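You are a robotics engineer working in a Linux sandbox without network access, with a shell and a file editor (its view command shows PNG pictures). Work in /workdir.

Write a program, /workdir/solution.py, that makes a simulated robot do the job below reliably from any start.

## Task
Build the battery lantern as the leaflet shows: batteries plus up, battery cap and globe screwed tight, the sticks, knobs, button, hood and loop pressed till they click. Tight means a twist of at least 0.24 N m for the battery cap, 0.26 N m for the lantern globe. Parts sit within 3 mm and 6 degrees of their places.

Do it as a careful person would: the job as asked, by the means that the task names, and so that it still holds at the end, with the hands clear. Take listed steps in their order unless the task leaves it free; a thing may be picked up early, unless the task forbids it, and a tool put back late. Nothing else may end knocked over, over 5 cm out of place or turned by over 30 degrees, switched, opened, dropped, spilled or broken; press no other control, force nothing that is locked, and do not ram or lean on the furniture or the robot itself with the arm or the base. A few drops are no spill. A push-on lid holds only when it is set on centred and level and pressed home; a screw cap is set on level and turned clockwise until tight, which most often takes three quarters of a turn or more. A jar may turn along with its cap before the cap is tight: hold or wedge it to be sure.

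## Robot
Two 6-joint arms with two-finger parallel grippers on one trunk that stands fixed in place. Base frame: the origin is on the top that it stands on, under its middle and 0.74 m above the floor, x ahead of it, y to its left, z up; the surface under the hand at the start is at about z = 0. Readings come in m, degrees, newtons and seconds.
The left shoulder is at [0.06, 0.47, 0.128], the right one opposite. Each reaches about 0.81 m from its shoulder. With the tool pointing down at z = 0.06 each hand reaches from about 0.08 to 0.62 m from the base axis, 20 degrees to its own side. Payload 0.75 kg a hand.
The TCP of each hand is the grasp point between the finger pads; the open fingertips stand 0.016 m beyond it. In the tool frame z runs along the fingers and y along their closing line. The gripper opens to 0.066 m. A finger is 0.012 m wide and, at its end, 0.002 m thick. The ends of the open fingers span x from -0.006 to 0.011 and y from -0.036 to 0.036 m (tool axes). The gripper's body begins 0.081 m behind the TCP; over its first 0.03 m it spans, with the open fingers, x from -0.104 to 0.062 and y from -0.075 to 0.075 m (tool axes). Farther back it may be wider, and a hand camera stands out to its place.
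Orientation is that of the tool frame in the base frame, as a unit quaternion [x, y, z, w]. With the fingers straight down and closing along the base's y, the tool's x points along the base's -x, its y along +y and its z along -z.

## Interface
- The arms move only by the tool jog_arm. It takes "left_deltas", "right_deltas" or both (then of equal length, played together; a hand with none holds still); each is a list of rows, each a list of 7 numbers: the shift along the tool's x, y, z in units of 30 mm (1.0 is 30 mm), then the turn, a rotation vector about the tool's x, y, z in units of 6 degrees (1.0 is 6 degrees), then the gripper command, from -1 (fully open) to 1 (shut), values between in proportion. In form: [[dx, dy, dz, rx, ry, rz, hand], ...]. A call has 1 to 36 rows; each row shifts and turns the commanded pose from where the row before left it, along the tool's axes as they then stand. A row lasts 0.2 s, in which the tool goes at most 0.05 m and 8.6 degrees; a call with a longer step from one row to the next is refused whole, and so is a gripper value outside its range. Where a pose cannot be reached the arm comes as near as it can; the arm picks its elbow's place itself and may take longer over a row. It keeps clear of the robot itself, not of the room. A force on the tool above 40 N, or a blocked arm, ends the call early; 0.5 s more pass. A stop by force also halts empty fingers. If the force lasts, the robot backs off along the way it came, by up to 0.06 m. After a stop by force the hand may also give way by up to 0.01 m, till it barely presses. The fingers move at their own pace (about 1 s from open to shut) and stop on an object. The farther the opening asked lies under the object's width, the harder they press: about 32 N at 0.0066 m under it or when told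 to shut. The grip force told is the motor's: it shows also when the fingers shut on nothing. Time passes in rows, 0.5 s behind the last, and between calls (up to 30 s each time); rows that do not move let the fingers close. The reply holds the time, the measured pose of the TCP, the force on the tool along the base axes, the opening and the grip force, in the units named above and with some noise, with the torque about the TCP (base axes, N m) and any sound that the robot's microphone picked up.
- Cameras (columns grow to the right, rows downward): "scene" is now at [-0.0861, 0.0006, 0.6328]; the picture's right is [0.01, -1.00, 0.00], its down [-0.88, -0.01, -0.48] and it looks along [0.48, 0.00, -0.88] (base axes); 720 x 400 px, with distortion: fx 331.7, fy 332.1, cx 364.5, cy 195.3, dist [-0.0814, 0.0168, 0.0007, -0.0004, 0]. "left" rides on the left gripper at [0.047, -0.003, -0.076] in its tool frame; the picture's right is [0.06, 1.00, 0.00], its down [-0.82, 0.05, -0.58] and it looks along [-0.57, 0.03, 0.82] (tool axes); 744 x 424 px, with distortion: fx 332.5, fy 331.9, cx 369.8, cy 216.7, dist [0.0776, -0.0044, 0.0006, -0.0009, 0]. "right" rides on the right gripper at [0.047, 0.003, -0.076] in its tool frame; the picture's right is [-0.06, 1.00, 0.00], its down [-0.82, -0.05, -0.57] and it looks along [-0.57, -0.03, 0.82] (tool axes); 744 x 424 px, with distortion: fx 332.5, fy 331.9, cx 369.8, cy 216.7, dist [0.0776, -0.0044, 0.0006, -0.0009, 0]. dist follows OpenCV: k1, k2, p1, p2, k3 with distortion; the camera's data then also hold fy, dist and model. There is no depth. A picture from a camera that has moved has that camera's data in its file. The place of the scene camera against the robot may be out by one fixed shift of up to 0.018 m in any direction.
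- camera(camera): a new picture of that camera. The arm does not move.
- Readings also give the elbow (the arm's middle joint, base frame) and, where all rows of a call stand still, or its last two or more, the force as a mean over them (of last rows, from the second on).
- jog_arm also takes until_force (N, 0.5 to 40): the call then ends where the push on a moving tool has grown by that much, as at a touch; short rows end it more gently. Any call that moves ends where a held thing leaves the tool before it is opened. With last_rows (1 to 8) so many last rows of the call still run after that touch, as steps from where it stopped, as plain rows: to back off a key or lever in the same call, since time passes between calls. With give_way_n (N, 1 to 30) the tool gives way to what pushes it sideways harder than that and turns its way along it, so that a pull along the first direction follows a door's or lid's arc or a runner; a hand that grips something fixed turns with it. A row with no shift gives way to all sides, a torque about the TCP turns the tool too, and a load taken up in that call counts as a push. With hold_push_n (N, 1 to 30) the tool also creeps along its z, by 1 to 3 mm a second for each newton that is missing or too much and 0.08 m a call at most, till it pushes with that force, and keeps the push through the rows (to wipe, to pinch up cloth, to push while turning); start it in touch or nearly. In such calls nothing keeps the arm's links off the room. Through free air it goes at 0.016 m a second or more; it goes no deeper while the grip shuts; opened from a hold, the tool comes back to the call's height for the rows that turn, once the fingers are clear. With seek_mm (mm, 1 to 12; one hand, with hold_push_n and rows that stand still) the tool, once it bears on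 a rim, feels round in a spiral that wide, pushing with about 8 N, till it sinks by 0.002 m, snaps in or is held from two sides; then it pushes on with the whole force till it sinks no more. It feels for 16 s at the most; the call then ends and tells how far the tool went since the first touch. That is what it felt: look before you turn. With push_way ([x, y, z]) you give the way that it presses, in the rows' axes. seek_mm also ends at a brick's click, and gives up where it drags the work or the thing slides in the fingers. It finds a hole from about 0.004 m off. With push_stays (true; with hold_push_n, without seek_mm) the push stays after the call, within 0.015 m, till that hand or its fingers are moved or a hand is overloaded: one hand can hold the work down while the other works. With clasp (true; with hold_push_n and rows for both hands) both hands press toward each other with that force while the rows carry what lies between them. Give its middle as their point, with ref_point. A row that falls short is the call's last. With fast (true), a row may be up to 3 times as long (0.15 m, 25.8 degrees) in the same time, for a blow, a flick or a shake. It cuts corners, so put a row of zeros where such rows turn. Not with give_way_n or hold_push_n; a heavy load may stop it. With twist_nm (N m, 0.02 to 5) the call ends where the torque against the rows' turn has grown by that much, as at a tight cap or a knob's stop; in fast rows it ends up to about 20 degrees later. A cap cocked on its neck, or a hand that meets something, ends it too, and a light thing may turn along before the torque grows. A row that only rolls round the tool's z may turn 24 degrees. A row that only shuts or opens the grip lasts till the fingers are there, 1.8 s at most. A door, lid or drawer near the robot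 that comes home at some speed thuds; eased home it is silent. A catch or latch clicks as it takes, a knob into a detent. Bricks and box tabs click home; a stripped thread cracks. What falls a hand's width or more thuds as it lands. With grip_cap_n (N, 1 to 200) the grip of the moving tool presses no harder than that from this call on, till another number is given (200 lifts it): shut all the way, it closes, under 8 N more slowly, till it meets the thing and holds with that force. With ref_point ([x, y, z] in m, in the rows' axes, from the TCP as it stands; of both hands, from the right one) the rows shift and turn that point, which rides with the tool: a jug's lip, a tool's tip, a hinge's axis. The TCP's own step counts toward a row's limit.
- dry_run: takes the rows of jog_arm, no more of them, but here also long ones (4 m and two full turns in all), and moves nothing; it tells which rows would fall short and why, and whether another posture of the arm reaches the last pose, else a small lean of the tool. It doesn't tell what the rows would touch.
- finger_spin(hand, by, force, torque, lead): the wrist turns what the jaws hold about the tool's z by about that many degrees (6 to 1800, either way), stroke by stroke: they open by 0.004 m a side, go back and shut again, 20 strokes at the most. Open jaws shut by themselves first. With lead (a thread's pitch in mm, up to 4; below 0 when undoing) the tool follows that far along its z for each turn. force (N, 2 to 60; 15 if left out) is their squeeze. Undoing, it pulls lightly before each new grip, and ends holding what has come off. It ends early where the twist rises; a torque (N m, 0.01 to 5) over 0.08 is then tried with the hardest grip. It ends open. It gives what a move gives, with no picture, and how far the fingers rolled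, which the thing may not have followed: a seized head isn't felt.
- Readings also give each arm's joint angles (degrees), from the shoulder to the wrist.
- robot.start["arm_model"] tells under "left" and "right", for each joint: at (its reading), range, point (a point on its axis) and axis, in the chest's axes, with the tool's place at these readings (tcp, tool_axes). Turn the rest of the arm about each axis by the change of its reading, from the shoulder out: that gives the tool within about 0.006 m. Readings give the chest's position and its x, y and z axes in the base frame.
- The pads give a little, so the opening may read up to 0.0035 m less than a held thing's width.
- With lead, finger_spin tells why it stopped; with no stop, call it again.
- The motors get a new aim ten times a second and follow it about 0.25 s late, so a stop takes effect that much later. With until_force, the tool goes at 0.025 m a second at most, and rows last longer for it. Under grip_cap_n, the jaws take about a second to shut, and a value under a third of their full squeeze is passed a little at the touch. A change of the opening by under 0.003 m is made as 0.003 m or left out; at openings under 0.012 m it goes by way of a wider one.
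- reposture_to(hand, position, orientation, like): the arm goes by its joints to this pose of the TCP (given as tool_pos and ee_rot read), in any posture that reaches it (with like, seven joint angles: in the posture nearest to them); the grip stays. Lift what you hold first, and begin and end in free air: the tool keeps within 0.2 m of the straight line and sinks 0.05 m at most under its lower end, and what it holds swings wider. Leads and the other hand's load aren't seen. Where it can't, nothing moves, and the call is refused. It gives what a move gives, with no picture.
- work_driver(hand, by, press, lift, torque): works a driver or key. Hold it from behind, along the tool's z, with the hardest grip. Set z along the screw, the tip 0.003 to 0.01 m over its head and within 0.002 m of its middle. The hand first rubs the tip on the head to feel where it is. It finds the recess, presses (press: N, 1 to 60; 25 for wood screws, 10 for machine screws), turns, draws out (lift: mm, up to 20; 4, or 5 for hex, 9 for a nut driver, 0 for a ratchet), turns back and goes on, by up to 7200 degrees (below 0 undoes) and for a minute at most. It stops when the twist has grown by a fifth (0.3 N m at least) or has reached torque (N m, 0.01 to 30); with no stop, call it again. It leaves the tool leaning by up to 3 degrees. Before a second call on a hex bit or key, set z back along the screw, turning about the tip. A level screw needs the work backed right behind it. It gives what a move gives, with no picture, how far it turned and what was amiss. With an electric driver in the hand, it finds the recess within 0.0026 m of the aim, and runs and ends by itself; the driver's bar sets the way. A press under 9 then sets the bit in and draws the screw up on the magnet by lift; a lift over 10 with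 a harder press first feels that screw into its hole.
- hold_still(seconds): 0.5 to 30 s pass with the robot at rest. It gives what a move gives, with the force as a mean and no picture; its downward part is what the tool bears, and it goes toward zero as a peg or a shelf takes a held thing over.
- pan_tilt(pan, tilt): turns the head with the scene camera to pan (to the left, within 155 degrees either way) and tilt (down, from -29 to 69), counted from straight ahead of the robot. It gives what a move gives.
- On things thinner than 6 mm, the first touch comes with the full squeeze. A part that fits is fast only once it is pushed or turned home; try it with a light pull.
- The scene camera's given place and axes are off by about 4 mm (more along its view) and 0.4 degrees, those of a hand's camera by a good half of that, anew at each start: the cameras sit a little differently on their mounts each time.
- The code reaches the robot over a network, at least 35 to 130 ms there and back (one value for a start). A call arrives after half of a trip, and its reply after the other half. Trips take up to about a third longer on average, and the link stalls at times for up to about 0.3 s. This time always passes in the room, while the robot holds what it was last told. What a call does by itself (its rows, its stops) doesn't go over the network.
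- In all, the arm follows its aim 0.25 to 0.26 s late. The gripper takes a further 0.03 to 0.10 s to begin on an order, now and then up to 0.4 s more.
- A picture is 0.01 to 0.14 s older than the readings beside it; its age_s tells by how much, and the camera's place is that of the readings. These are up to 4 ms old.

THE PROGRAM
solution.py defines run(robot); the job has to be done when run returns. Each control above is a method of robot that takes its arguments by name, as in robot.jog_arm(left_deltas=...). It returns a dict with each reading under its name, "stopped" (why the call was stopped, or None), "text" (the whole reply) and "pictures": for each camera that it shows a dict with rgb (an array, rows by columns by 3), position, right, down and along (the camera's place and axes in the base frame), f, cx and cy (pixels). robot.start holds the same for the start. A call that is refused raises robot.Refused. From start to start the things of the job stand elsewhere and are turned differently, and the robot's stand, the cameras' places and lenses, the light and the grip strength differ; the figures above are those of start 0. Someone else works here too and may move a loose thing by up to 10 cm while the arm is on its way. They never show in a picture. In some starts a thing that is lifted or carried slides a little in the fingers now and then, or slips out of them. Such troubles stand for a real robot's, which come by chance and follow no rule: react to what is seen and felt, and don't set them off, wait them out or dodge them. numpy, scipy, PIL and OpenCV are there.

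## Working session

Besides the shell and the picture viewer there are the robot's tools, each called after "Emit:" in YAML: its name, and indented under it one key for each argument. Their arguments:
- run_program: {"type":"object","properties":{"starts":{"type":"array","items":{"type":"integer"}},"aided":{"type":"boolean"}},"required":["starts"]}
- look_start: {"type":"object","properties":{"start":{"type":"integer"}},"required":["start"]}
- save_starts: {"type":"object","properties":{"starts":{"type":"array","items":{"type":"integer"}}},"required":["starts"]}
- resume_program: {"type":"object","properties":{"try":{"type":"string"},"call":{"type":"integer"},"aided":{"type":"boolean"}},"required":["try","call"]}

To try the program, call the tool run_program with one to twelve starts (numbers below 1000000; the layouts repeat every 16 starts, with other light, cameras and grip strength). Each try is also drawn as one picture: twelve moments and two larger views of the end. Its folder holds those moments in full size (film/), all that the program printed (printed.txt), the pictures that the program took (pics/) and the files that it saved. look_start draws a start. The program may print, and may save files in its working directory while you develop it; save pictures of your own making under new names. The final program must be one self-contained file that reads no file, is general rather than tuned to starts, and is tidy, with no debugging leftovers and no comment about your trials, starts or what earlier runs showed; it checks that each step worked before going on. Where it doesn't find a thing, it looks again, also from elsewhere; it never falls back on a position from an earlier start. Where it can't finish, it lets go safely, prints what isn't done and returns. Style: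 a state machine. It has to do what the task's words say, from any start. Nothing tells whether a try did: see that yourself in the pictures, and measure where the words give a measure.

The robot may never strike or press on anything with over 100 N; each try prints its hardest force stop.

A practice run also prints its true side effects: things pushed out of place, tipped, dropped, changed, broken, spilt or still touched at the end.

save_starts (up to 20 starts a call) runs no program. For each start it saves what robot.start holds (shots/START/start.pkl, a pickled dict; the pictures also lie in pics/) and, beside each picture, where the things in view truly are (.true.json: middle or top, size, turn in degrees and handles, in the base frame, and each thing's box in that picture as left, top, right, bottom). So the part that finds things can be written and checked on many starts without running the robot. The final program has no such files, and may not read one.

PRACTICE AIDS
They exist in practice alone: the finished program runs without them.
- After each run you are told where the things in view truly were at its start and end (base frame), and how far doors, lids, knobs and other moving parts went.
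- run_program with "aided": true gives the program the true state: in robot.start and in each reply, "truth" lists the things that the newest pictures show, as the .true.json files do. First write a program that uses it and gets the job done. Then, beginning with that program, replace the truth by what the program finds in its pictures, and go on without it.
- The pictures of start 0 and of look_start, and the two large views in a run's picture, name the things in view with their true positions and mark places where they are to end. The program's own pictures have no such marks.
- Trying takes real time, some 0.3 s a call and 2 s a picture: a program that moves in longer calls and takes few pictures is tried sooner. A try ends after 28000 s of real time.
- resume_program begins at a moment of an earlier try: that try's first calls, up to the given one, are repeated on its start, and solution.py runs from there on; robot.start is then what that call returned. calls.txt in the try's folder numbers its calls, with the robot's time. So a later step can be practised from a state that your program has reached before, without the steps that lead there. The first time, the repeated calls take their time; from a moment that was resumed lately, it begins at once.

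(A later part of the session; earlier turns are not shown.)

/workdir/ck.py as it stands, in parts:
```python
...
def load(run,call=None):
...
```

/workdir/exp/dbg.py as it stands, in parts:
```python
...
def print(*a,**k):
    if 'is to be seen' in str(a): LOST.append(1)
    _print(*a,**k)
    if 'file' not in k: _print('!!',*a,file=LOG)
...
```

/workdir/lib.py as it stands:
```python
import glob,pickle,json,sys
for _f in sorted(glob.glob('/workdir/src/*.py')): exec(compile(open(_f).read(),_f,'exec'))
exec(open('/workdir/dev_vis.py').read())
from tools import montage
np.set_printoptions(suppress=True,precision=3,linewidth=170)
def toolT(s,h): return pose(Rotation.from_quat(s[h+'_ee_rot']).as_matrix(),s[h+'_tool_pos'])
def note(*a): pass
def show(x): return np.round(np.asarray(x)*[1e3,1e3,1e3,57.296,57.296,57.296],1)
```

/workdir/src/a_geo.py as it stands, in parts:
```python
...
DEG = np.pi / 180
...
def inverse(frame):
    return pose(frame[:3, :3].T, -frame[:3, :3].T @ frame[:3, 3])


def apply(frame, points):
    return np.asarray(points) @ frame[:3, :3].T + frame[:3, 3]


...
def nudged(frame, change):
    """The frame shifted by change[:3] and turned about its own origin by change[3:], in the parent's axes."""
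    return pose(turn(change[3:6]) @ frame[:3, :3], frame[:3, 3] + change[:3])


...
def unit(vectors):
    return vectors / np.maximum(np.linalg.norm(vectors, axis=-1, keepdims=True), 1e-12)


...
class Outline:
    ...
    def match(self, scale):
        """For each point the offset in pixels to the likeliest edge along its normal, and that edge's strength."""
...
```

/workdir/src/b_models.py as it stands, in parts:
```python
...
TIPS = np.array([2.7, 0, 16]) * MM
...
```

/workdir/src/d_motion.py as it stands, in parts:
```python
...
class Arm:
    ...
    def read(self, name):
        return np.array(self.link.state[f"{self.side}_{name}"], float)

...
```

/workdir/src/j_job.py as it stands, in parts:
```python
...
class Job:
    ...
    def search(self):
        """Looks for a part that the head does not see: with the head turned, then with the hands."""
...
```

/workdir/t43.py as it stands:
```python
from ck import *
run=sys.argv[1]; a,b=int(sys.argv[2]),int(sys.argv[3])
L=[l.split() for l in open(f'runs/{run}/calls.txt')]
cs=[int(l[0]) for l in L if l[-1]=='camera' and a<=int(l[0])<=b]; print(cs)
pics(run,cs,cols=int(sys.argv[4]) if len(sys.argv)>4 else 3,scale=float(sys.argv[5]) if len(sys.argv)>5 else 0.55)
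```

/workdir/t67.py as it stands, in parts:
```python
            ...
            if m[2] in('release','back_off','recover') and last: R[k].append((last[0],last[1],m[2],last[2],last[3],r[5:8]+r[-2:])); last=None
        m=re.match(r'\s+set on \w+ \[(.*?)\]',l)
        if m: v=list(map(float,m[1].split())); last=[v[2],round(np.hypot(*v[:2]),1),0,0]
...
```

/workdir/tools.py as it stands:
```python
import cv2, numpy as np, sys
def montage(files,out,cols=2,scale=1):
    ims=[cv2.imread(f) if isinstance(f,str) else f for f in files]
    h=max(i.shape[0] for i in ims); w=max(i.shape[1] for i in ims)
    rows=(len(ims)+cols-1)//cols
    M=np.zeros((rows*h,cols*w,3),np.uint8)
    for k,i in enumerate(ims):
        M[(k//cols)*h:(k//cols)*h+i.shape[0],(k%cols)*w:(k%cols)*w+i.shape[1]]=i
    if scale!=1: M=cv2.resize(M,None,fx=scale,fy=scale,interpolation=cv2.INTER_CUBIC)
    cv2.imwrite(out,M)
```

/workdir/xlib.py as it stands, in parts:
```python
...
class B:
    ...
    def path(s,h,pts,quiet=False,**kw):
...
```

View /workdir/tmp/m.png

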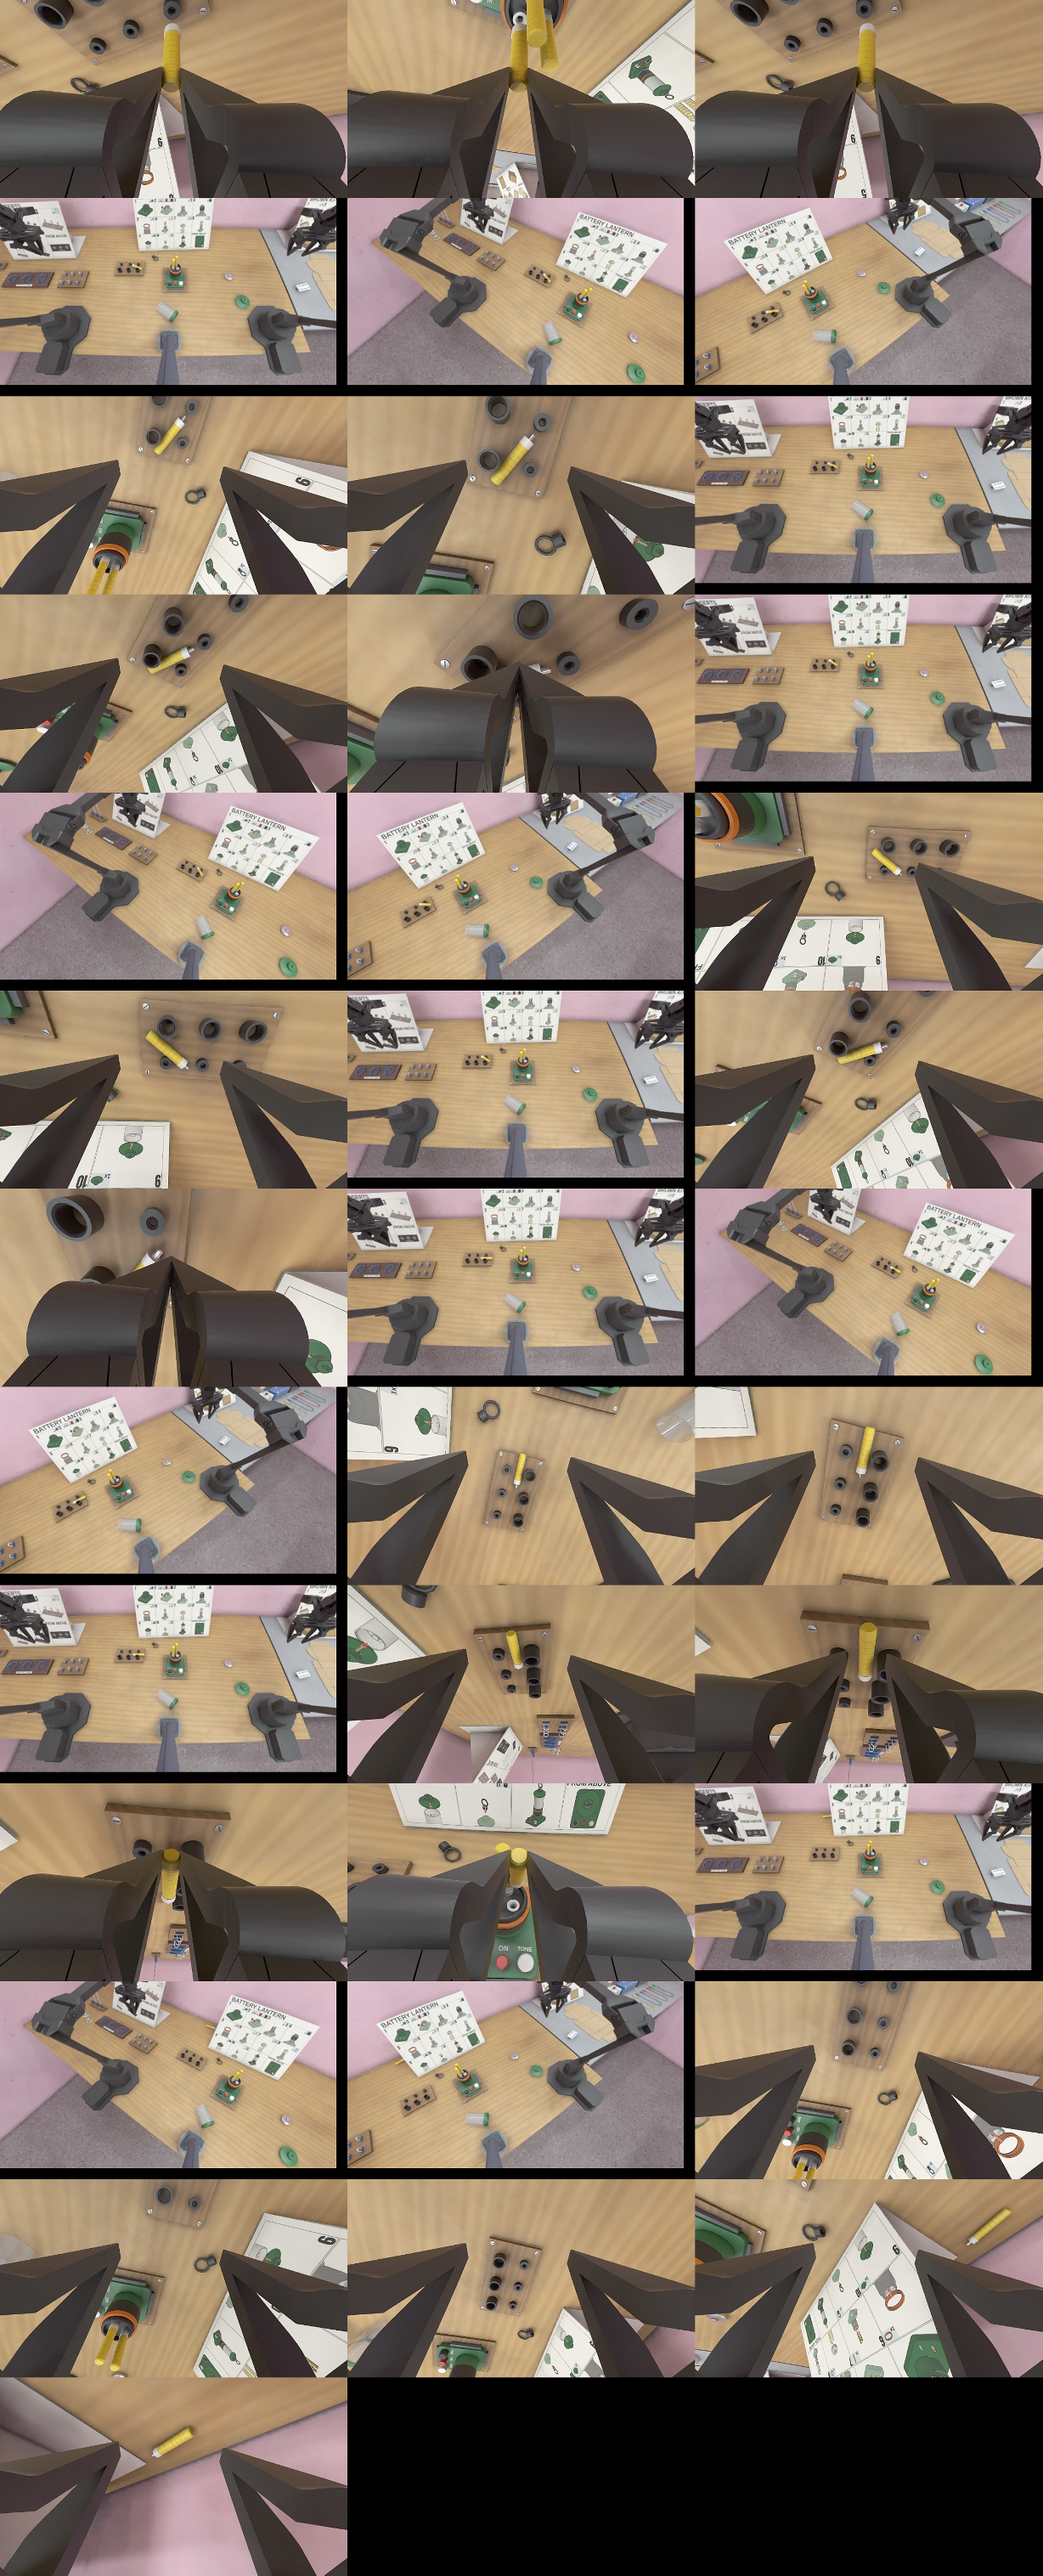

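```bash
cd /workdir && for r in runs/046_* runs/051_* runs/054_*; do awk -v R=${r: 5} '/^[0-9]+ t=/{p=s; s=$4; n=$5" "$6} /^   held/{ if(s=="review"&&(p=="aim"||p=="back_off")) print R,n,p,"first",first,"aim",aim,"now",substr($0,8,70); if(s=="review"&&p=="take") first=$2; if(s=="aim") aim=$2}' $r/log.txt; done
```

```text
046_start76 led stick aim first 0.94 aim 0.21 now  0.23 43 [14.1  0.  21.7  0.4 24.4 -0.2] 0.0104
046_start76 carry loop aim first 0.9 aim 0.55 now  0.91 110 [  1.    0.    1.4 -12.3  -0.3   7. ] 0.0166
046_start77 battery  aim first 0.97 aim 0.62 now  0.94 78 [ 0.2 -0.2 -0.3  0.2 -0.2  0. ] 0.0129
046_start77 battery  aim first 0.91 aim 0.55 now  0.86 69 [ 0.1  0.2 -0.1 -0.2 -0.   0. ] 0.0129
046_start77 globe  aim first 0.26 aim 0.11 now  0.25 269 [-0.1  0.6 -0.9  1.8 -0.9 -2.7] 0.055
046_start79 battery  aim first 0.81 aim 0.53 now  0.81 64 [-0.2  0.1 -0.4 -0.1 -0.1 -0. ] 0.0128
046_start79 battery  aim first 0.92 aim 0.63 now  0.96 62 [-0.3 -0.   0.7 -0.1  0.1  0.1] 0.0128
046_start80 battery  aim first 0.96 aim 0.56 now  0.96 75 [ 0.1  0.1 -0.  -0.1  0.   0. ] 0.0126
046_start80 battery  aim first 0.87 aim 0.53 now  0.84 67 [ 0.2 -0.   0.1  0.   0.1  0. ] 0.0129
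046_start80 led stick aim first 0.74 aim 0.47 now  0.75 74 [ 0.  -0.1  0.1 -0.  -0.3 -0.3] 0.0104
046_start82 battery  aim first 0.91 aim 0.62 now  0.85 71 [ 0.2  0.   0.3 -0.1  0.2  0.1] 0.0129
046_start82 battery  aim first 0.92 aim 0.56 now  0.9 74 [ 0.3 -0.  -0.4 -0.  -0.  -0. ] 0.0129
046_start82 globe  aim first 0.49 aim 0.32 now  0.47 268 [-0.1 -0.1  0.1  0.  -0.   0. ] 0.0548
046_start83 battery  aim first 0.96 aim 0.69 now  0.95 81 [ 0.2  0.  -0.1 -0.1 -0.1  0. ] 0.0129
046_start83 led stick aim first 0.7 aim 0.44 now  0.75 72 [-0.2 -0.1  0.6 -0.2 -0.5 -0.7] 0.0104
046_start84 battery  aim first 0.93 aim 0.49 now  0.94 73 [ 0.3 -0.2 -0.2  0.2 -0.  -0.1] 0.0127
046_start87 battery  aim first 0.96 aim 0.65 now  0.96 75 [ 0.2  0.  -0.1 -0.  -0.   0. ] 0.0129
046_start87 battery  aim first 0.85 aim 0.59 now  0.84 65 [-0.2 -0.1 -0.3  0.2 -0.   0. ] 0.0129
051_start81 battery  aim first 0.86 aim 0.59 now  0.86 69 [ 0.1 -0.   0.2  0.   0.1  0. ] 0.0127
051_start88 battery  aim first 0.88 aim 0.62 now  0.89 70 [ 0.4  0.1 -0.2 -0.  -0.   0. ] 0.0127
051_start88 battery  aim first 0.86 aim 0.53 now  0.85 67 [ 0.1  0.   0.2  0.  -0.   0. ] 0.0127
051_start89 battery  aim first 0.98 aim 0.49 now  0.94 69 [ 0.2 -0.4  0.7  0.5 -0.4  0.2] 0.0129
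051_start90 led stick aim first 0.93 aim 0.54 now  0.88 63 [ 3.   0.6  7.3  0.9  7.3 -0.9] 0.0105
051_start90 led stick back_off first 0.74 aim 0.78 now  0.87 67 [ 8.9 -0.1  4.1  1.9  4.6 -0.2] 0.0105
051_start91 battery  aim first 0.79 aim 0.51 now  0.83 75 [ 0.1  0.  -0.  -0.1  0.   0. ] 0.0127
051_start91 battery  aim first 0.95 aim 0.45 now  0.95 72 [ 0.1 -0.  -0.1  0.  -0.   0. ] 0.0127
051_start92 led stick back_off first 0.8 aim 0.97 now  0.79 63 [16.5  0.1  6.9  0.2 10.8 -0.1] 0.0104
051_start92 globe  aim first 0.31 aim 0.2 now  0.31 177 [ 2.9  0.2  0.4 -1.2  3.   1.2] 0.0549
051_start93 battery  aim first 0.94 aim 0.55 now  0.96 66 [ 0.3 -0.  -0.4 -0.  -0.2 -0.2] 0.0128
051_start94 battery  aim first 0.94 aim 0.62 now  0.94 71 [ 0.1 -0.  -0.1  0.  -0.1 -0. ] 0.0127
051_start94 battery  back_off first 0.95 aim 0.72 now  0.89 65 [-5.6  0.1 -0.  -0.2 -7.2 -2. ] 0.0127
051_start94 battery  aim first 0.83 aim 0.45 now  0.87 73 [ 0.2 -0.1  0.   0.   0.  -0. ] 0.0127
051_start94 led stick back_off first 0.98 aim 0.79 now  1.0 53 [-0.2  0.1 -0.3 -0.  -0.3 -0.2] 0.0104
051_start95 battery  aim first 0.79 aim 0.53 now  0.84 64 [-0.2 -0.  -0.4  0.  -0.2 -0.1] 0.0126
051_start96 battery  aim first 0.91 aim 0.53 now  0.9 73 [ 0.2  0.   0.  -0.   0.   0. ] 0.0128
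051_start96 led stick aim first 0.74 aim 0.43 now  0.75 71 [ 0.1  0.2 -0.1 -0.2 -0.1  0. ] 0.0104
051_start97 battery  aim first 0.9 aim 0.39 now  0.84 71 [ 0.1 -0.  -0.4 -0.1 -0.1 -0.1] 0.0129
051_start97 battery  back_off first 0.71 aim 0.86 now  0.76 74 [-2.7  0.1 -0.7  1.4 -6.2 -0.6] 0.0129
051_start98 battery  aim first 0.84 aim 0.5 now  0.94 66 [ 0.5  0.1 -0.5 -0.1 -0.  -0. ] 0.0126
054_start101 battery  aim first 0.86 aim 0.6 now  0.86 70 [-0.1  0.   0.   0.  -0.   0. ] 0.0129
054_start102 battery  aim first 0.81 aim 0.49 now  0.81 73 [ 0.2  0.   0.1 -0.1  0.  -0. ] 0.0128
054_start102 carry loop aim first 0.86 aim 0.49 now  0.91 111 [ 0.1 -0.1 -0.3  5.7 -4.6 -3.8] 0.0166
054_start104 battery  aim first 0.81 aim 0.48 now  0.81 72 [ 0.1  0.   0.4 -0.1  0.2  0.2] 0.0127
054_start104 hood  back_off first 0.63 aim 0.52 now  0.64 161 [ 0.8 -0.   5.3  0.1 -1.7  0.8] 0.0282
054_start105 battery  aim first 0.95 aim 0.6 now  0.95 71 [ 0.  -0.  -0.   0.  -0.1 -0. ] 0.0128
054_start106 battery  aim first 0.97 aim 0.69 now  0.97 73 [ 0.1  0.  -0.1 -0.  -0.   0. ] 0.0127
054_start109 battery  aim first 0.99 aim 0.67 now  0.96 74 [ 0.3  0.1 -0.3 -0.2 -0.1 -0. ] 0.0129
054_start109 battery  aim first 0.95 aim 0.66 now  0.88 80 [ 0.   0.1 -0.2 -0.1 -0.1  0. ] 0.0129
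054_start109 battery  aim first 0.92 aim 0.41 now  0.93 72 [ 0.2  0.1 -0.2 -0.1 -0.1 -0. ] 0.0129
054_start112 battery  aim first 0.91 aim 0.63 now  0.93 77 [ 0.1  0.1  0.2 -0.1  0.1  0. ] 0.013
054_start112 battery  aim first 0.95 aim 0.37 now  0.95 78 [ 0.1  0.   0.  -0.  -0.   0. ] 0.0126
054_start112 battery  aim first 0.9 aim 0.61 now  0.89 75 [ 0.5 -0.1 -0.3  0.1 -0.  -0. ] 0.013
054_start112 led stick aim first 0.78 aim 0.31 now  0.8 74 [-0.   0.2  0.2 -0.1 -0.1  0. ] 0.0104
054_start90 led stick aim first 0.74 aim 0.31 now  0.81 71 [0.1 0.1 0.3 0.  0.3 0.4] 0.0105
054_start99 led stick aim first 0.78 aim 0.51 now  0.81 73 [-0.1  0.2  0.4 -0.2 -0.3 -0.2] 0.0106
```

```bash
cd /workdir && grep -v "^      v\|pic\|      T \|   mark\|   other" runs/054_start109/log.txt | awk '/ screw battery cap/{f=1} f' | cut -c1-170 | head -120
```

```text
338 t=481 cpu=61 screw battery cap
   seat 0.67 546 [ 1.2 -0.8 -0.7 -0.1  0.1  0.1] [0.04 0.05 0.13]
   twirl 239.26 [  -1.8   -1.1   -0.2   -0.4   -0.2 -114.5] [0.02 0.02 0.03]
   twirl 239.17 [  -1.     2.1   -2.2    0.1    0.6 -114.4] [-0.02  0.01  0.02]
   >> 364 jog_arm stopped in row 30 (left hand): the torque grew by the amount asked; the commanded pose is now the measured one
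   twirl 223.02 [ -2.1  -0.6  -4.5  -0.5  -0.1 -98.1] [-0.04 -0.03 -0.01]
   >> 367 finger_spin fingers rolled: 13.0 | strokes: 2 | stopped: the twist at the wrist rose to the torque asked for
   spin 13.0 2 [ -1.1  -1.8  -6.8  -0.7  -0.3 -17.2] 0.066
   >> 373 finger_spin fingers rolled: 0.0 | strokes: 2 | stopped: the twist at the wrist rose to the torque asked for
   spin 0.0 2 [-1.3 -1.  -6.5 -0.   0.4 -1.6] 0.066
   UNDO battery cap -0:-0.04/152/-62 -1:-0.45/152/-61 -3:-0.45/154/-61 -5:-0.51/156/-61 -7:-0.46/159/-61 -9:-0.45/161/-61 -11:-0.42/163/-61 -13:-0.42/165/-61 -15:-0.35/16
   REDO battery cap -22:0.00/174/-62 -21:0.18/172/-64 -19:0.21/170/-64 -17:0.23/168/-64 -15:0.30/166/-64 -13:0.31/165/-64 -11:0.35/163/-64 -9:0.36/161/-64 -7:0.42/159/-64
401 t=617 cpu=62 examine battery cap
   seat 0.56 201 [ 0.1 -0.6 -0.3 -0.  -0.1 -0.3] [0.15 0.15 0.18]
   measured 0.74 315 [-0.3 -0.6  0.4  0.5 -0.1  7.5]
403 t=618 cpu=64 record battery cap
403 t=618 cpu=64 choose battery cap
403 t=618 cpu=64 survey seal ring
405 t=623 cpu=65 inspect seal ring
   confirm 0.92 180 1.0
408 t=629 cpu=67 plan seal ring
   plan right pitch 20.0 open 0.018 at [ 0.25 -0.15  0.  ] False None None
409 t=629 cpu=68 approach seal ring
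   hover 0.92 116 [ 0.1  0.5 -0.   0.2  0.1  0.1] [ 250.58 -147.12   -0.34]
   at grasp [ 0.5  0.3 -0.3  0.1 -0.1  0.3] [-0.1  -0.24  0.5  -0.04 -0.4  -0.2 ]
416 t=639 cpu=68 take seal ring
   width 0.0026
418 t=642 cpu=68 review seal ring
   held 0.89 82 [ 0.5  0.3 -0.1 -0.1 -0.2  0.1] 0.0026
419 t=642 cpu=69 aim seal ring
   >> 420 jog_arm heard: thud | stopped in row 5 (right hand): the held thing left the tool; the commanded pose is now the measured one
!! Setback in aim: stopped in row 5 (right hand): the held thing left the tool; the commanded pose is now the measured one
420 t=644 cpu=69 recover seal ring
422 t=647 cpu=69 survey seal ring
424 t=650 cpu=69 inspect seal ring
   confirm 0.92 180 1.0
427 t=656 cpu=71 plan seal ring
   plan right pitch 20.0 open 0.018 at [ 0.25 -0.15  0.  ] False None None
428 t=656 cpu=72 approach seal ring
   hover 0.92 117 [ 0.2  0.4 -0.   0.1  0.1  0.1] [ 250.39 -146.79   -0.36]
   at grasp [ 0.4  0.4  0.2  0.1 -0.1  0.1] [-0.03  0.12 -0.34  0.01  0.16  0.03]
435 t=665 cpu=72 take seal ring
   width 0.0036
437 t=668 cpu=72 review seal ring
   held 0.9 82 [ 0.4  0.3 -0.7  0.1 -0.4  0.9] 0.0036
438 t=668 cpu=73 aim seal ring
   held 0.85 83 [ 0.   0.  -0.1  0.2 -0.1  0.1] 0.0036
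   seat 0.68 162 [-0.5 -0.8 -0.1  0.1  0.3  0. ] [0.07 0.08 0.25]
440 t=674 cpu=73 hook seal ring
   hooked [ 0.3 -1.1 11.3 -0.4 -0.1 -0.1] [-1.1  0.2  0.3]
   hooked [ 0.5 -1.  11.2 -0.4 -0.1 -0.1] [0.  2.8 1.4]
   hooked [ 1.  -0.8  8.8 -0.2 -0.3  0.3] [1.  3.1 5.4]
   levelled [0.2 0.5 9.9 2.8 1.6 0.5] [0.2 0.  2.2]
447 t=683 cpu=73 release seal ring
449 t=685 cpu=73 presume seal ring
449 t=685 cpu=73 examine seal ring
   seat 0.25 481 [-0.7 -0.3 -0.3 -0.1 -0.   0. ] [0.09 0.08 0.22]
   moved 0.65 434 [-0.1  0.5  7.3 -6.3 -3.4 -1.9]
   measured 0.69 123 [-0.1  0.9  6.4 -0.6 -0.5  0.1]
   seat 0.36 585 [ 0.6  1.3  0.1  0.   0.2 -0.1] [0.15 0.21 0.21]
   measured 0.67 155 [-0.7  1.5  8.4 -4.3 -2.4  0. ]
454 t=694 cpu=76 poke seal ring
   seat 0.3 450 [ 2.2  0.4  0.2 -0.  -0.1  0. ] [0.08 0.09 0.15]
   moved 0.23 511 [ 2.6  5.7  4.7  0.8 -2.2 -0. ]
   push 7 [-0.8 -0.6  7.1 -0.1  0.1 -0.1] [-0.1  1.9 10.6]
   poked [-1.  -1.   7.1 -0.2  0.3 -0.1]
   rise short 6.59
479 t=727 cpu=77 examine seal ring
   seat 0.17 301 [-0.  -0.6 -0.  -0.   0.1 -0.1] [0.11 0.14 0.21]
   moved 0.37 344 [-0.5  4.   5.  -2.4 -2.  -0.1]
   measured 0.63 155 [-1.9  0.7  8.8 -4.8 -3.4  0. ]
   seat 0.3 531 [ 1.2 -0.7 -0.2  0.3 -0.1 -0.2] [0.11 0.15 0.23]
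   moved 0.36 575 [-0.4  0.5  1.  -3.4 -2.2 -1. ]
   measured 0.71 158 [-3.4  1.   8.9 -8.1 -2.3  0. ]
!! Setback in examine: the seal ring is not in its seat
484 t=732 cpu=81 recover seal ring
486 t=737 cpu=81 survey seal ring
488 t=741 cpu=82 inspect seal ring
   confirm 0.63 184 0.99
491 t=748 cpu=83 plan seal ring
   plan left pitch 0.0 open 0.018 at [0.34 0.07 0.09] False None None
492 t=748 cpu=84 approach seal ring
   hover 0.72 119 [ 0.3 -0.  -0.7  0.2  0.1  5.8] [337.52  66.65  82.86]
   at grasp [-0.   0.6  0.9  0.  -0.1 -0. ] [-0.37 -0.62  0.75 -0.04 -0.02  1.01]
498 t=755 cpu=84 take seal ring
   width 0.0026
   rise short 9.43
501 t=760 cpu=84 review seal ring
   held 0.36 91 [ -2.1   0.4  10.1  -0.5 -12.8  -0.3] 0.0026
502 t=760 cpu=85 aim seal ring
   held 0.34 92 [-0.1  0.2  0.5 -0.2  0.1 -0.1] 0.0026
   seat 0.1 288 [ 1.9 -1.7 -0.  -0.   0.  -0. ] [0.12 0.14 0.28]
   moved 0.15 343 [ 5.6 -3.8  0.7  0.1 -3.9  4.6]
506 t=769 cpu=86 hook seal ring
   hooked [-0.5  1.7 13.1  0.5 -0.   0. ] [ 0.4 -0.9 -1.5]
   hooked [-0.   2.  12.2  0.5 -0.   0.1] [ 1.5 -1.2  0.1]
   hooked [ 0.2  2.5 11.   0.5 -0.1  0.2] [ 0.4 -2.5 -0.3]
   hooked [ 1.2  3.   9.6  0.5 -0.1  0.3] [-0.7 -1.4 -0.4]
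   levelled [ 0.5  0.4 11.6 -3.3  0.9  0.4] [ 1.1 -2.5 -3. ]
517 t=783 cpu=86 release seal ring
519 t=785 cpu=87 presume seal ring
519 t=785 cpu=87 examine seal ring
   seat 0.17 401 [-0.1 -0.1 -0.1 -0.1 -0.3 -0.1] [0.12 0.12 0.25]
   moved 0.14 542 [13.4  0.1  1.3  1.7 -4.5 -5.7]
   measured 0.12 111 [-1.5  2.1  0.2 -0.  -0.3 -0. ]
   seat 0.19 440 [ 0.3  0.9 -0.1 -0.4 -0.2 -0.2] [0.23 0.14 0.27]
   moved 0.24 408 [-3.1  2.1  0.3 -1.4 -2.   1.9]
   measured 0.5 182 [ -7.9   5.5  14.6 -21.   14.5 131.9]
!! Setback in examine: the seal ring is not in its seat
524 t=791 cpu=92 recover seal ring
526 t=797 cpu=92 survey seal ring
528 t=800 cpu=93 inspect seal ring
   confirm 0.44 184 0.94
   confirm 0.42 184 0.94
   not there seal ring [0.33 0.07 0.09] 0.7
534 t=810 cpu=96 survey seal ring
536 t=814 cpu=97 search seal ring
   hunt 0.43 50 [0.37 0.09 0.01] 1.0
   hunt 0.0838 81 [0.27 0.06 0.01] 1.0
   hunt 0.16 127 [0.38 0.26 0.01] 1.0
```

```bash
cd /workdir && grep -A22 "^440 t=" runs/054_start109/log.txt | cut -c1-170; sed -n 438,452p runs/054_start109/calls.txt | cut -c1-200; python t43.py 054_start109 438 456 2 0.8; grep -n "RING" src/*.py | cut -c1-260
```

```text
440 t=674 cpu=73 hook seal ring
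   hooked [ 0.3 -1.1 11.3 -0.4 -0.1 -0.1] [-1.1  0.2  0.3]
   hooked [ 0.5 -1.  11.2 -0.4 -0.1 -0.1] [0.  2.8 1.4]
   hooked [ 1.  -0.8  8.8 -0.2 -0.3  0.3] [1.  3.1 5.4]
   levelled [0.2 0.5 9.9 2.8 1.6 0.5] [0.2 0.  2.2]
447 t=683 cpu=73 release seal ring
449 t=685 cpu=73 presume seal ring
449 t=685 cpu=73 examine seal ring
   [pic 451 ]
   seat 0.25 481 [-0.7 -0.3 -0.3 -0.1 -0.   0. ] [0.09 0.08 0.22]
   moved 0.65 434 [-0.1  0.5  7.3 -6.3 -3.4 -1.9]
   measured 0.69 123 [-0.1  0.9  6.4 -0.6 -0.5  0.1]
   [pic 454 ]
   seat 0.36 585 [ 0.6  1.3  0.1  0.   0.2 -0.1] [0.15 0.21 0.21]
   measured 0.67 155 [-0.7  1.5  8.4 -4.3 -2.4  0. ]
454 t=694 cpu=76 poke seal ring
   [pic 457 ]
   seat 0.3 450 [ 2.2  0.4  0.2 -0.  -0.1  0. ] [0.08 0.09 0.15]
   moved 0.23 511 [ 2.6  5.7  4.7  0.8 -2.2 -0. ]
      v [-1.1  1.5 10.5] [-1.9 -3.4 -0.7]
      v [-1.  -1.3 -0.6] [-0.4 -0.9  0.5]
      v [ 1.3  1.4 22.2] [1.2 2.  0. ]
      v [-0.6 -0.2 21.6] [-0.3 -0.7  0.5]
438 668.0 s camera
439 674.2 s jog_arm
440 674.3 s camera
441 675.7 s jog_arm
442 676.9 s jog_arm
443 678.0 s jog_arm
444 679.4 s jog_arm
445 680.4 s jog_arm
446 681.4 s jog_arm
447 682.8 s jog_arm
448 683.7 s jog_arm
449 685.4 s jog_arm
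450 687.1 s jog_arm
451 687.2 s camera
452 688.6 s dry_run
[438, 440, 451, 454]
src/b_models.py:209:RING = Kind("seal ring", ring_shape(), hoop("orange", 25, 29, 0, 8), [(29, 0, 8)], [(0, 0)], 4, 8, 27, pitches=UPRIGHT)
src/b_models.py:226:KINDS = (STICK, HOOD, GLOBE, CAP, RING, REFLECTOR, LOOP, BATTERY, *KNOBS)
src/i_plan.py:21:         Step(RING, CAP, AXIS, 28.5, "hook", 16, 14, 15, gap=18, tilt=6),
src/j_job.py:8:CROWNS = {RING: (0.052, 0.008), HOOD: (0.016, 0.029), LOOP: (0.007, 0.012)}
src/j_job.py:133:        cocked = spins(8 * (kind in (RING, REFLECTOR, HOOD))).reshape(-1, 4, 4) @ pose(turn([0, 15 * DEG, 0]), [3 * MM, 0, 0.7 * step.clear])
```

View /workdir/tmp/m.png

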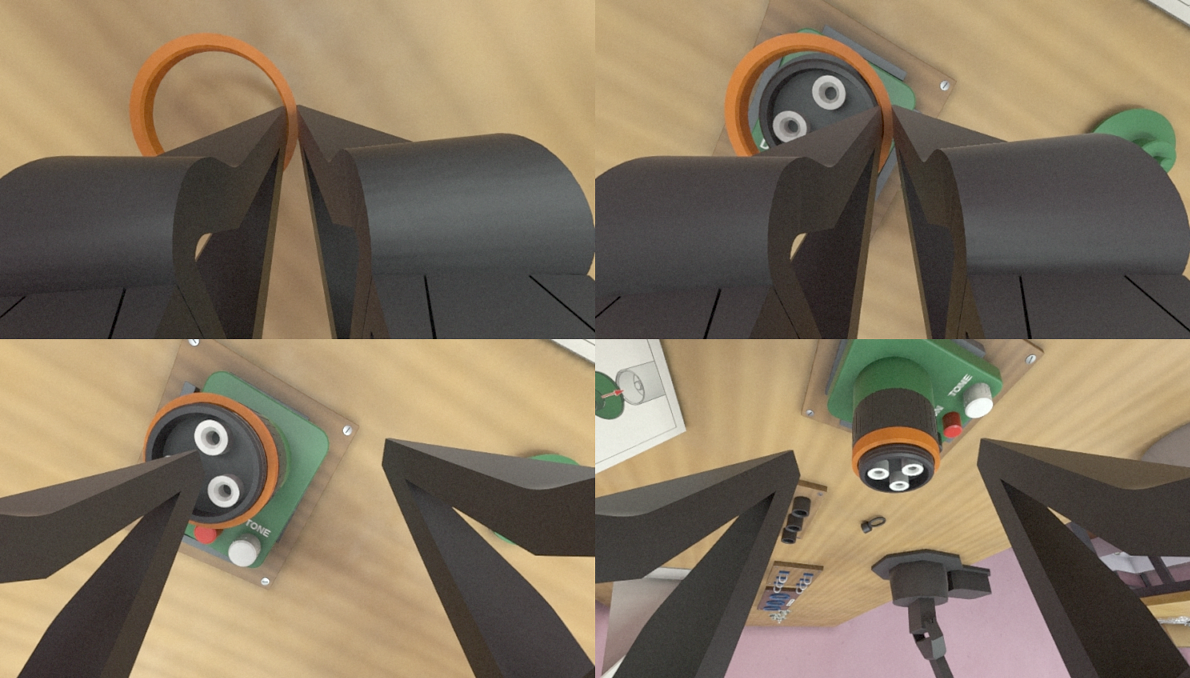

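```bash
cd /workdir && sed -n 1,60p src/i_plan.py | cut -c1-200; grep -n -A14 "^def cap_shape" src/b_models.py | cut -c1-200; cat t69.py
```

```text
# ---------------------------------------------------------------- planning

class Step:
    """A step of the leaflet. The seats are on a base, as they end up. Over its seat, a part can pass sideways at the
    height `clear`, has found its way in under the height `home`, and is let go from the height `proud`, by opening the
    hand a `gap` wider. A part that hides its seat is held aside by `peek` for the last look, and it may go on at a `tilt`."""

    def __init__(self, kind, base, places, height, fastening, clear, home, proud, gap=7, peek=0, tilt=0):
        self.kind, self.base, self.fastening = kind, base, fastening
        self.seats = [pose(None, np.array([*place, height]) * MM) for place in places]
        self.clear, self.home, self.proud, self.peek = clear * MM, home * MM, proud * MM, peek * MM
        self.opening = min(kind.width + gap * MM, 0.066)
        self.turns = spins(36) @ pose(turn([tilt * DEG, 0, 0]))


AXIS = [(0, 0)]
STEPS = [*(Step(knob, FOOT, [PINS[knob.name]], 20, "click", 10, 7.5, 1.5) for knob in KNOBS),
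         Step(BATTERY, FOOT, TUBES, 20, "drop", 34, 12, 4),
         Step(CAP, FOOT, [NECK], 46, "screw", 25, 10, 7, gap=11),
         Step(RING, CAP, AXIS, 28.5, "hook", 16, 14, 15, gap=18, tilt=6),
         Step(STICK, CAP, SOCKETS, 36.5, "click", 9.5, 8.3, 4.5),
         Step(REFLECTOR, CAP, AXIS, 95, "drop", 8, 4, 0),
         Step(GLOBE, CAP, AXIS, 37, "screw", 79, 10.5, 7, gap=11),
         Step(HOOD, GLOBE, AXIS, 82, "click", 6, 3.5, 1.2, peek=90),
         Step(LOOP, HOOD, AXIS, 28.5, "click", 8.5, 5, 1.2, gap=26)]
HANDOVER_COST = 3
TIPPING_COST = 30
SHOVE = 0.03


def whims(failures, shape):
    """Chance costs that grow with the number of failures, so that the same choice is not made again and again."""
    return np.random.default_rng(failures).random(shape) * 2 * max(failures - 1, 0)


def squared(held):
    """A held part's frame turned about its axis until its y points along the tool's."""
    return held @ pose(turn(UP * (heading(held[1, :3]) - np.pi / 2)))


def clamped(kind, held):
    """A part's frame in the tool's frame once the fingers have straightened and centred it."""
    grip, axis = apply(held, UP * kind.level), held[:3, 2]
    held = pose(swing(axis, unit(axis * [1, 0, 1])), [grip[0], -kind.aside, grip[2]]) @ shifted(held, -grip)
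    return held if kind in (CAP, LOOP) else squared(held)


def grasps_of(kind):
    """The tool's frames in the part's frame; from above, the fingers pass on both sides of the loop's bow."""
    return np.array([spins(4)[int(kind is LOOP and abs(pitch) < 45 * DEG)] @ kind.grasp(pitch) for pitch in kind.pitches])


def sight_costs(kind):
    """What each pitch costs at the lantern, where the camera must see the seat and not look straight along a slender part."""
    pitches = kind.pitches / DEG
    return (np.maximum(-10 - pitches, 0) / 12) ** 2 + 3 * (kind.level > 4 * kind.radius) * (abs(pitches - 27) < 9)


def table_grasps(kind, frames, count=36):
103:def cap_shape():
104-    shape = (Shape(DARK).rim(29, 0, 60, facing=-45, fillet=0.5).wall(29, 1, 27.5, 10).rim(29, 28.5, 60, fillet=0.5, crease=0.3, step=LIGHT)
105-             .rim(24, 44.5, 60, fillet=0.5, crease=0.3, step=LIGHT).rim(22, 44.5, 60, facing=135, crease=0.5, step=DARK)
106-             .tube(0, 29, 0, 28.5).tube(22, 24, 0, 44.5).tube(0, 24, 0, 35.5))
107-    for at in SOCKETS:
108-        shape.paint(LIGHT).rim(6.64, 44.6, 24, at).rim(4, 44.6, 16, at, facing=135, step=DARK).tube(0, 6.64, 0, 44.6, at)
109-    return shape.paint(ANY).rim(27.1, 0, 40, facing=-90, half=0)
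110-
111-
112-def hood_shape():
113-    return (Shape(GREEN).rim(35.6, 9.9, 80, facing=35, half=35, crease=0.2, step=LIGHT).rim(35.6, 7, 80, facing=-45)
114-            .rim(14.8, 29, 40, fillet=0.6, step=LIGHT).rim(14.8, 18, 40, facing=35, half=0, step=DARK)
115-            .paint(DARK).wall(14.8, 18, 28, 4).wall(3.85, 29, 36, 3).rim(3.85, 29, 14, half=0)
116-            .paint(ANY).rim(3.85, 37, 16, fillet=0.6, step=LIGHT).tube(0, 35.6, 7, 9.9).tube(0, 14.8, 0, 29).tube(0, 3.85, 0, 37))
117-
import lib,ck,re
from ck import *
lib.note=lambda *a:None; lib.show=lambda x:x
np.set_printoptions(precision=2,suppress=True,linewidth=200)
for run in sorted(glob.glob('runs/04[3-6]_*')+glob.glob('runs/051_*')):
    run=os.path.basename(run)
    if not os.path.exists(f'runs/{run}/ck.pkl'): continue
    L=open(f'runs/{run}/log.txt').read().split('\n')
    st=[(i,int(m[1]),m[2]) for i,l in enumerate(L) if (m:=re.match(r'(\d+) t=\S+ cpu=\S+ (\w+) seal ring',l))]
    for n,(i,c,s) in enumerate(st):
        if s=='poke':
            job,V=load(run,c); z=job.part.frame[:3,2]; high=-unit(z*[1,1,0]); tilt=lean_of(job.part.frame)
            j2,V=load(run,st[n+1][1]); T=j2.arm.chain.forward(j2.arm.aim)
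            print(run,'tilt',round(tilt/DEG),'angle of closing line to the high side',round(np.arccos(abs(unit(T[:3,1]*[1,1,0])@high))/DEG),st[n+2][2], [l.strip()[:40] for l in L[i:st[n+1][0]] if 'poked' in l])
        if s=='take' and n>8:
            job,V=load(run,c); z=job.part.frame[:3,2]; high=-unit(z*[1,1,0]); T=job.arm.chain.forward(job.arm.aim)
            print(run,'   take: tilt',round(lean_of(job.part.frame)/DEG),'pads at',(apply(T,PAD)-job.seat[:3,3])*1e3,'high',high,st[n+1][2])
```

```bash
cd /workdir && cat > t73.py <<'E'
import lib,ck,re
from ck import *
np.set_printoptions(precision=1,suppress=True,linewidth=220)
rows=[]
for run in sorted(glob.glob('runs/04[3-6]_*')+glob.glob('runs/051_*')+glob.glob('runs/054_*')):
    run=os.path.basename(run)
    if not os.path.exists(f'runs/{run}/ck.pkl'): continue
    L=open(f'runs/{run}/log.txt').read().split('\n')
    st=[(i,int(m[1]),m[2]) for i,l in enumerate(L) if (m:=re.match(r'(\d+) t=\S+ cpu=\S+ (\w+) seal ring',l))]
    for n,(i,c,s) in enumerate(st):
        if s=='hook' and n+4<len(st) and st[n+1][2]=='release':
            job,V=load(run,c)
            blk=L[i:st[n+4][0]]
            vec=lambda l:np.array([float(x) for x in re.search(r'\[(.*?)\]',l)[1].split()])
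            hk=[l for l in blk if 'hooked' in l]; lv=[l for l in blk if 'levelled' in l]; ms=[l for l in blk if 'measured' in l]; se=[l for l in blk if '  seat ' in l]
            if not lv: continue
            H=job.held; G=job.goal; base=(G@H)[:3,3]
            away=-unit(G[:3,1]*[1,1,0])
            def tip(l):
                d=vec(l)*[1e-3,1e-3,1e-3,DEG,DEG,DEG]; T=nudged(G@H,d)@inverse(H); p=apply(T,TIPS)-base
                r=apply(T@H,np.array([[0,0.027,0],[0,-0.027,0]]))-base
                return round(p[2]*1e3,1),round(-p@away*1e3,1),np.sort(r[:,2])*1e3
            pitch=np.arcsin(G[2,0])/DEG
            rows.append((tip(lv[0])[0],f"{run} p{pitch:.0f} hooked {[round(float(vec(l)[2]),1) for l in hk]} F{hk[-1].split('[')[-1].split()[-1]} tip {tip(hk[-1])[:2]} lev {vec(lv[0])[2]} tip/r/ring {tip(lv[0])} F{lv[0].split('[')[-1].split()[-1]} -> {vec(ms[0])[2]} q{se[0].split()[1]} {st[n+4][2]}"))
for _,r in sorted(rows): print(r.replace('np.float64','').replace('array',''))
E
python t73.py
```

```text
054_start109 p20 hooked [11.3, 11.2, 8.8] F5.4] tip ((15.3), (27.3)) lev 9.9 tip/r/ring ((14.8), (26.1), ([ 8.7, 11.1])) F2.2] -> 6.4 q0.25 poke
054_start103 p0 hooked [13.3, 12.4, 10.9, 9.6] F1.8] tip ((15.9), (27.3)) lev 10.7 tip/r/ring ((15.2), (27.1), ([10. , 11.4])) F0.6] -> 0.9 q0.7 record
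054_start90 p-1 hooked [15.1, 14.1, 13.1, 12.4, 10.5, 9.7] F3.8] tip ((15.8), (27.3)) lev 11.2 tip/r/ring ((15.5), (27.4), ([10.3, 12.1])) F-0.2] -> 0.6 q0.71 record
051_start95 p1 hooked [12.6, 10.5, 10.0, 8.5] F2.2] tip ((16.7), (27.3)) lev 9.7 tip/r/ring ((16.0), (26.9), ([ 8.8, 10.6])) F3.7] -> 0.9 q0.72 record
046_start83 p2 hooked [13.1, 10.9, 9.7] F2.1] tip ((16.2), (27.7)) lev 11.3 tip/r/ring ((16.1), (27.0), ([10.2, 12.4])) F0.5] -> 0.5 q0.67 record
054_start104 p-1 hooked [13.8, 10.0] F0.9] tip ((17.1), (27.3)) lev 10.8 tip/r/ring ((16.1), (26.5), ([ 9.8, 11.8])) F2.9] -> 0.7 q0.68 record
051_start88 p1 hooked [8.3] F5.2] tip ((16.1), (26.2)) lev 10.2 tip/r/ring ((16.2), (25.8), ([ 9.1, 11.3])) F1.8] -> 0.9 q0.73 record
051_start94 p-0 hooked [14.0, 13.7, 11.3, 10.1, 8.7] F] tip ((16.5), (27.2)) lev 10.1 tip/r/ring ((16.2), (25.8), ([ 9.2, 11. ])) F1.3] -> 0.6 q0.62 record
046_start80 p-0 hooked [14.8, 13.4, 12.2] F0.4] tip ((18.1), (26.9)) lev 12.1 tip/r/ring ((16.3), (25.3), ([11. , 13.2])) F1.6] -> 0.6 q0.7 record
051_start96 p2 hooked [12.8, 11.9, 10.4, 9.3] F1.8] tip ((17.1), (27.1)) lev 10.3 tip/r/ring ((16.3), (26.1), ([ 9.3, 11.3])) F-0.8] -> 0.5 q0.64 record
054_start101 p0 hooked [9.3] F4.7] tip ((16.6), (27.6)) lev 11.0 tip/r/ring ((16.4), (27.1), ([ 9.9, 12.1])) F2.4] -> 1.1 q0.7 record
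051_start81 p0 hooked [13.2, 12.7, 12.1, 10.8, 10.0] F6.5] tip ((17.4), (26.5)) lev 10.9 tip/r/ring ((16.5), (26.7), ([10. , 11.8])) F0.7] -> 0.3 q0.69 record
051_start92 p0 hooked [13.3, 13.1, 12.2, 10.2, 8.8] F0.5] tip ((16.3), (27.1)) lev 11.0 tip/r/ring ((16.7), (25.7), ([10., 12.])) F0.8] -> 0.3 q0.66 record
054_start100 p0 hooked [14.9, 14.7, 13.4, 12.3, 10.9, 9.3] F1.9] tip ((16.3), (27.4)) lev 11.5 tip/r/ring ((16.7), (25.6), ([10.3, 12.7])) F-2.5] -> 0.5 q0.59 record
046_start77 p35 hooked [8.2, 7.3, 6.7] F2.7] tip ((18.0), (26.9)) lev 7.1 tip/r/ring ((16.8), (26.5), ([5.7, 8.5])) F-1.1] -> -0.0 q0.73 record
046_start82 p20 hooked [9.9, 8.7, 7.5] F1.7] tip ((16.6), (27.0)) lev 9.5 tip/r/ring ((16.8), (26.5), ([ 8.4, 10.6])) F0.6] -> 0.8 q0.7 record
051_start91 p-0 hooked [13.1, 12.1, 11.5, 10.6, 9.6] F4.6] tip ((16.9), (27.4)) lev 11.5 tip/r/ring ((17.0), (26.6), ([10.3, 12.7])) F-0.2] -> 0.7 q0.69 record
051_start97 p-0 hooked [15.1, 13.6, 12.8, 11.1, 9.0] F1.9] tip ((16.1), (27.3)) lev 11.7 tip/r/ring ((17.0), (26.1), ([10.7, 12.7])) F-1.1] -> 0.3 q0.69 record
054_start105 p1 hooked [12.4, 12.3, 11.4, 10.2, 9.2] F4.5] tip ((16.3), (26.8)) lev 11.9 tip/r/ring ((17.1), (25.8), ([11. , 12.8])) F1.4] -> 0.7 q0.69 record
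054_start102 p-1 hooked [14.8, 14.5, 14.1, 11.4, 10.1, 9.8] F4.9] tip ((16.5), (27.0)) lev 12.4 tip/r/ring ((17.2), (25.9), ([11.5, 13.3])) F-0.6] -> 0.8 q0.62 record
046_start85 p1 hooked [9.3, 8.5, 8.6] F2.8] tip ((16.4), (27.1)) lev 11.2 tip/r/ring ((17.4), (26.2), ([ 9.8, 12.6])) F0.7] -> 0.4 q0.71 record
051_start89 p-0 hooked [13.6, 12.5, 10.7, 10.0] F1.9] tip ((16.7), (27.0)) lev 12.5 tip/r/ring ((17.5), (25.3), ([11.4, 13.6])) F-0.2] -> 0.3 q0.67 record
054_start112 p19 hooked [10.2, 9.9] F0.8] tip ((21.6), (26.7)) lev 7.8 tip/r/ring ((17.8), (26.0), ([6.6, 9. ])) F-0.7] -> 0.6 q0.72 record
046_start78 p1 hooked [12.8, 12.0, 10.5] F2.4] tip ((17.5), (26.8)) lev 12.7 tip/r/ring ((17.9), (26.1), ([11.8, 13.6])) F0.3] -> 0.4 q0.62 record
051_start98 p20 hooked [11.2, 11.2, 11.1] F6.7] tip ((17.4), (26.2)) lev 13.5 tip/r/ring ((17.9), (25.3), ([12.6, 14.4])) F1.9] -> 7.4 q0.75 poke
054_start99 p-2 hooked [11.9, 11.9, 10.5, 10.3, 9.2] F1.4] tip ((17.5), (27.2)) lev 11.6 tip/r/ring ((18.1), (26.7), ([10.6, 12.6])) F0.8] -> 0.6 q0.64 record
046_start76 p1 hooked [14.2, 13.5, 11.4] F1.4] tip ((19.3), (26.5)) lev 12.2 tip/r/ring ((18.2), (25.8), ([11.3, 13.1])) F-1.5] -> 0.7 q0.69 record
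051_start90 p-1 hooked [13.5, 13.2, 10.7, 9.8] F2.6] tip ((16.3), (26.9)) lev 13.7 tip/r/ring ((18.5), (25.8), ([12.8, 14.6])) F2.8] -> 9.6 q0.64 poke
046_start87 p1 hooked [16.1, 15.6, 13.4] F3.1] tip ((19.4), (27.0)) lev 14.8 tip/r/ring ((19.0), (26.3), ([14. , 15.6])) F0.1] -> 9.2 q0.71 poke
046_start84 p-0 hooked [13.1, 13.0, 12.2] F1.5] tip ((18.5), (26.9)) lev 14.8 tip/r/ring ((19.3), (23.5), ([13.5, 16.1])) F-0.3] -> 8.7 q0.55 poke
051_start93 p37 hooked [11.8, 12.6, 11.7, 10.8, 10.0, 9.5] F3.8] tip ((20.4), (27.5)) lev 11.2 tip/r/ring ((20.3), (27.3), ([10. , 12.4])) F0.1] -> 0.6 q0.63 record
054_start112 p0 hooked [14.2, 13.8, 13.1, 12.7, 11.1, 10.3] F2.3] tip ((18.4), (26.7)) lev 14.0 tip/r/ring ((20.3), (25.4), ([12.9, 15.1])) F-0.9] -> 9.6 q0.65 poke
054_start106 p1 hooked [16.1, 15.0, 14.7, 14.1, 13.3, 12.5] F2.7] tip ((20.4), (26.8)) lev 15.0 tip/r/ring ((21.1), (26.2), ([14.1, 15.9])) F-0.4] -> 9.8 q0.7 poke
046_start86 p1 hooked [15.2, 14.3, 12.2] F1.6] tip ((20.6), (27.5)) lev 14.7 tip/r/ring ((21.3), (24.7), ([13.7, 15.7])) F0.1] -> 7.5 q0.63 poke
046_start80 p-0 hooked [15.9, 15.1, 13.6] F1.6] tip ((21.0), (27.0)) lev 15.7 tip/r/ring ((21.4), (23.7), ([14.6, 16.8])) F-0.3] -> 9.5 q0.64 poke
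046_start79 p-0 hooked [15.2, 14.1, 12.7] F2.1] tip ((19.6), (27.5)) lev 17.4 tip/r/ring ((22.5), (26.8), ([16.5, 18.3])) F] -> 9.5 q0.65 poke
054_start109 p13 hooked [13.1, 12.2, 11.0, 9.6] F-0.4] tip ((30.4), (27.7)) lev 11.6 tip/r/ring ((30.7), (26.4), ([10.4, 12.8])) F] -> 0.2 q0.17 recover
```

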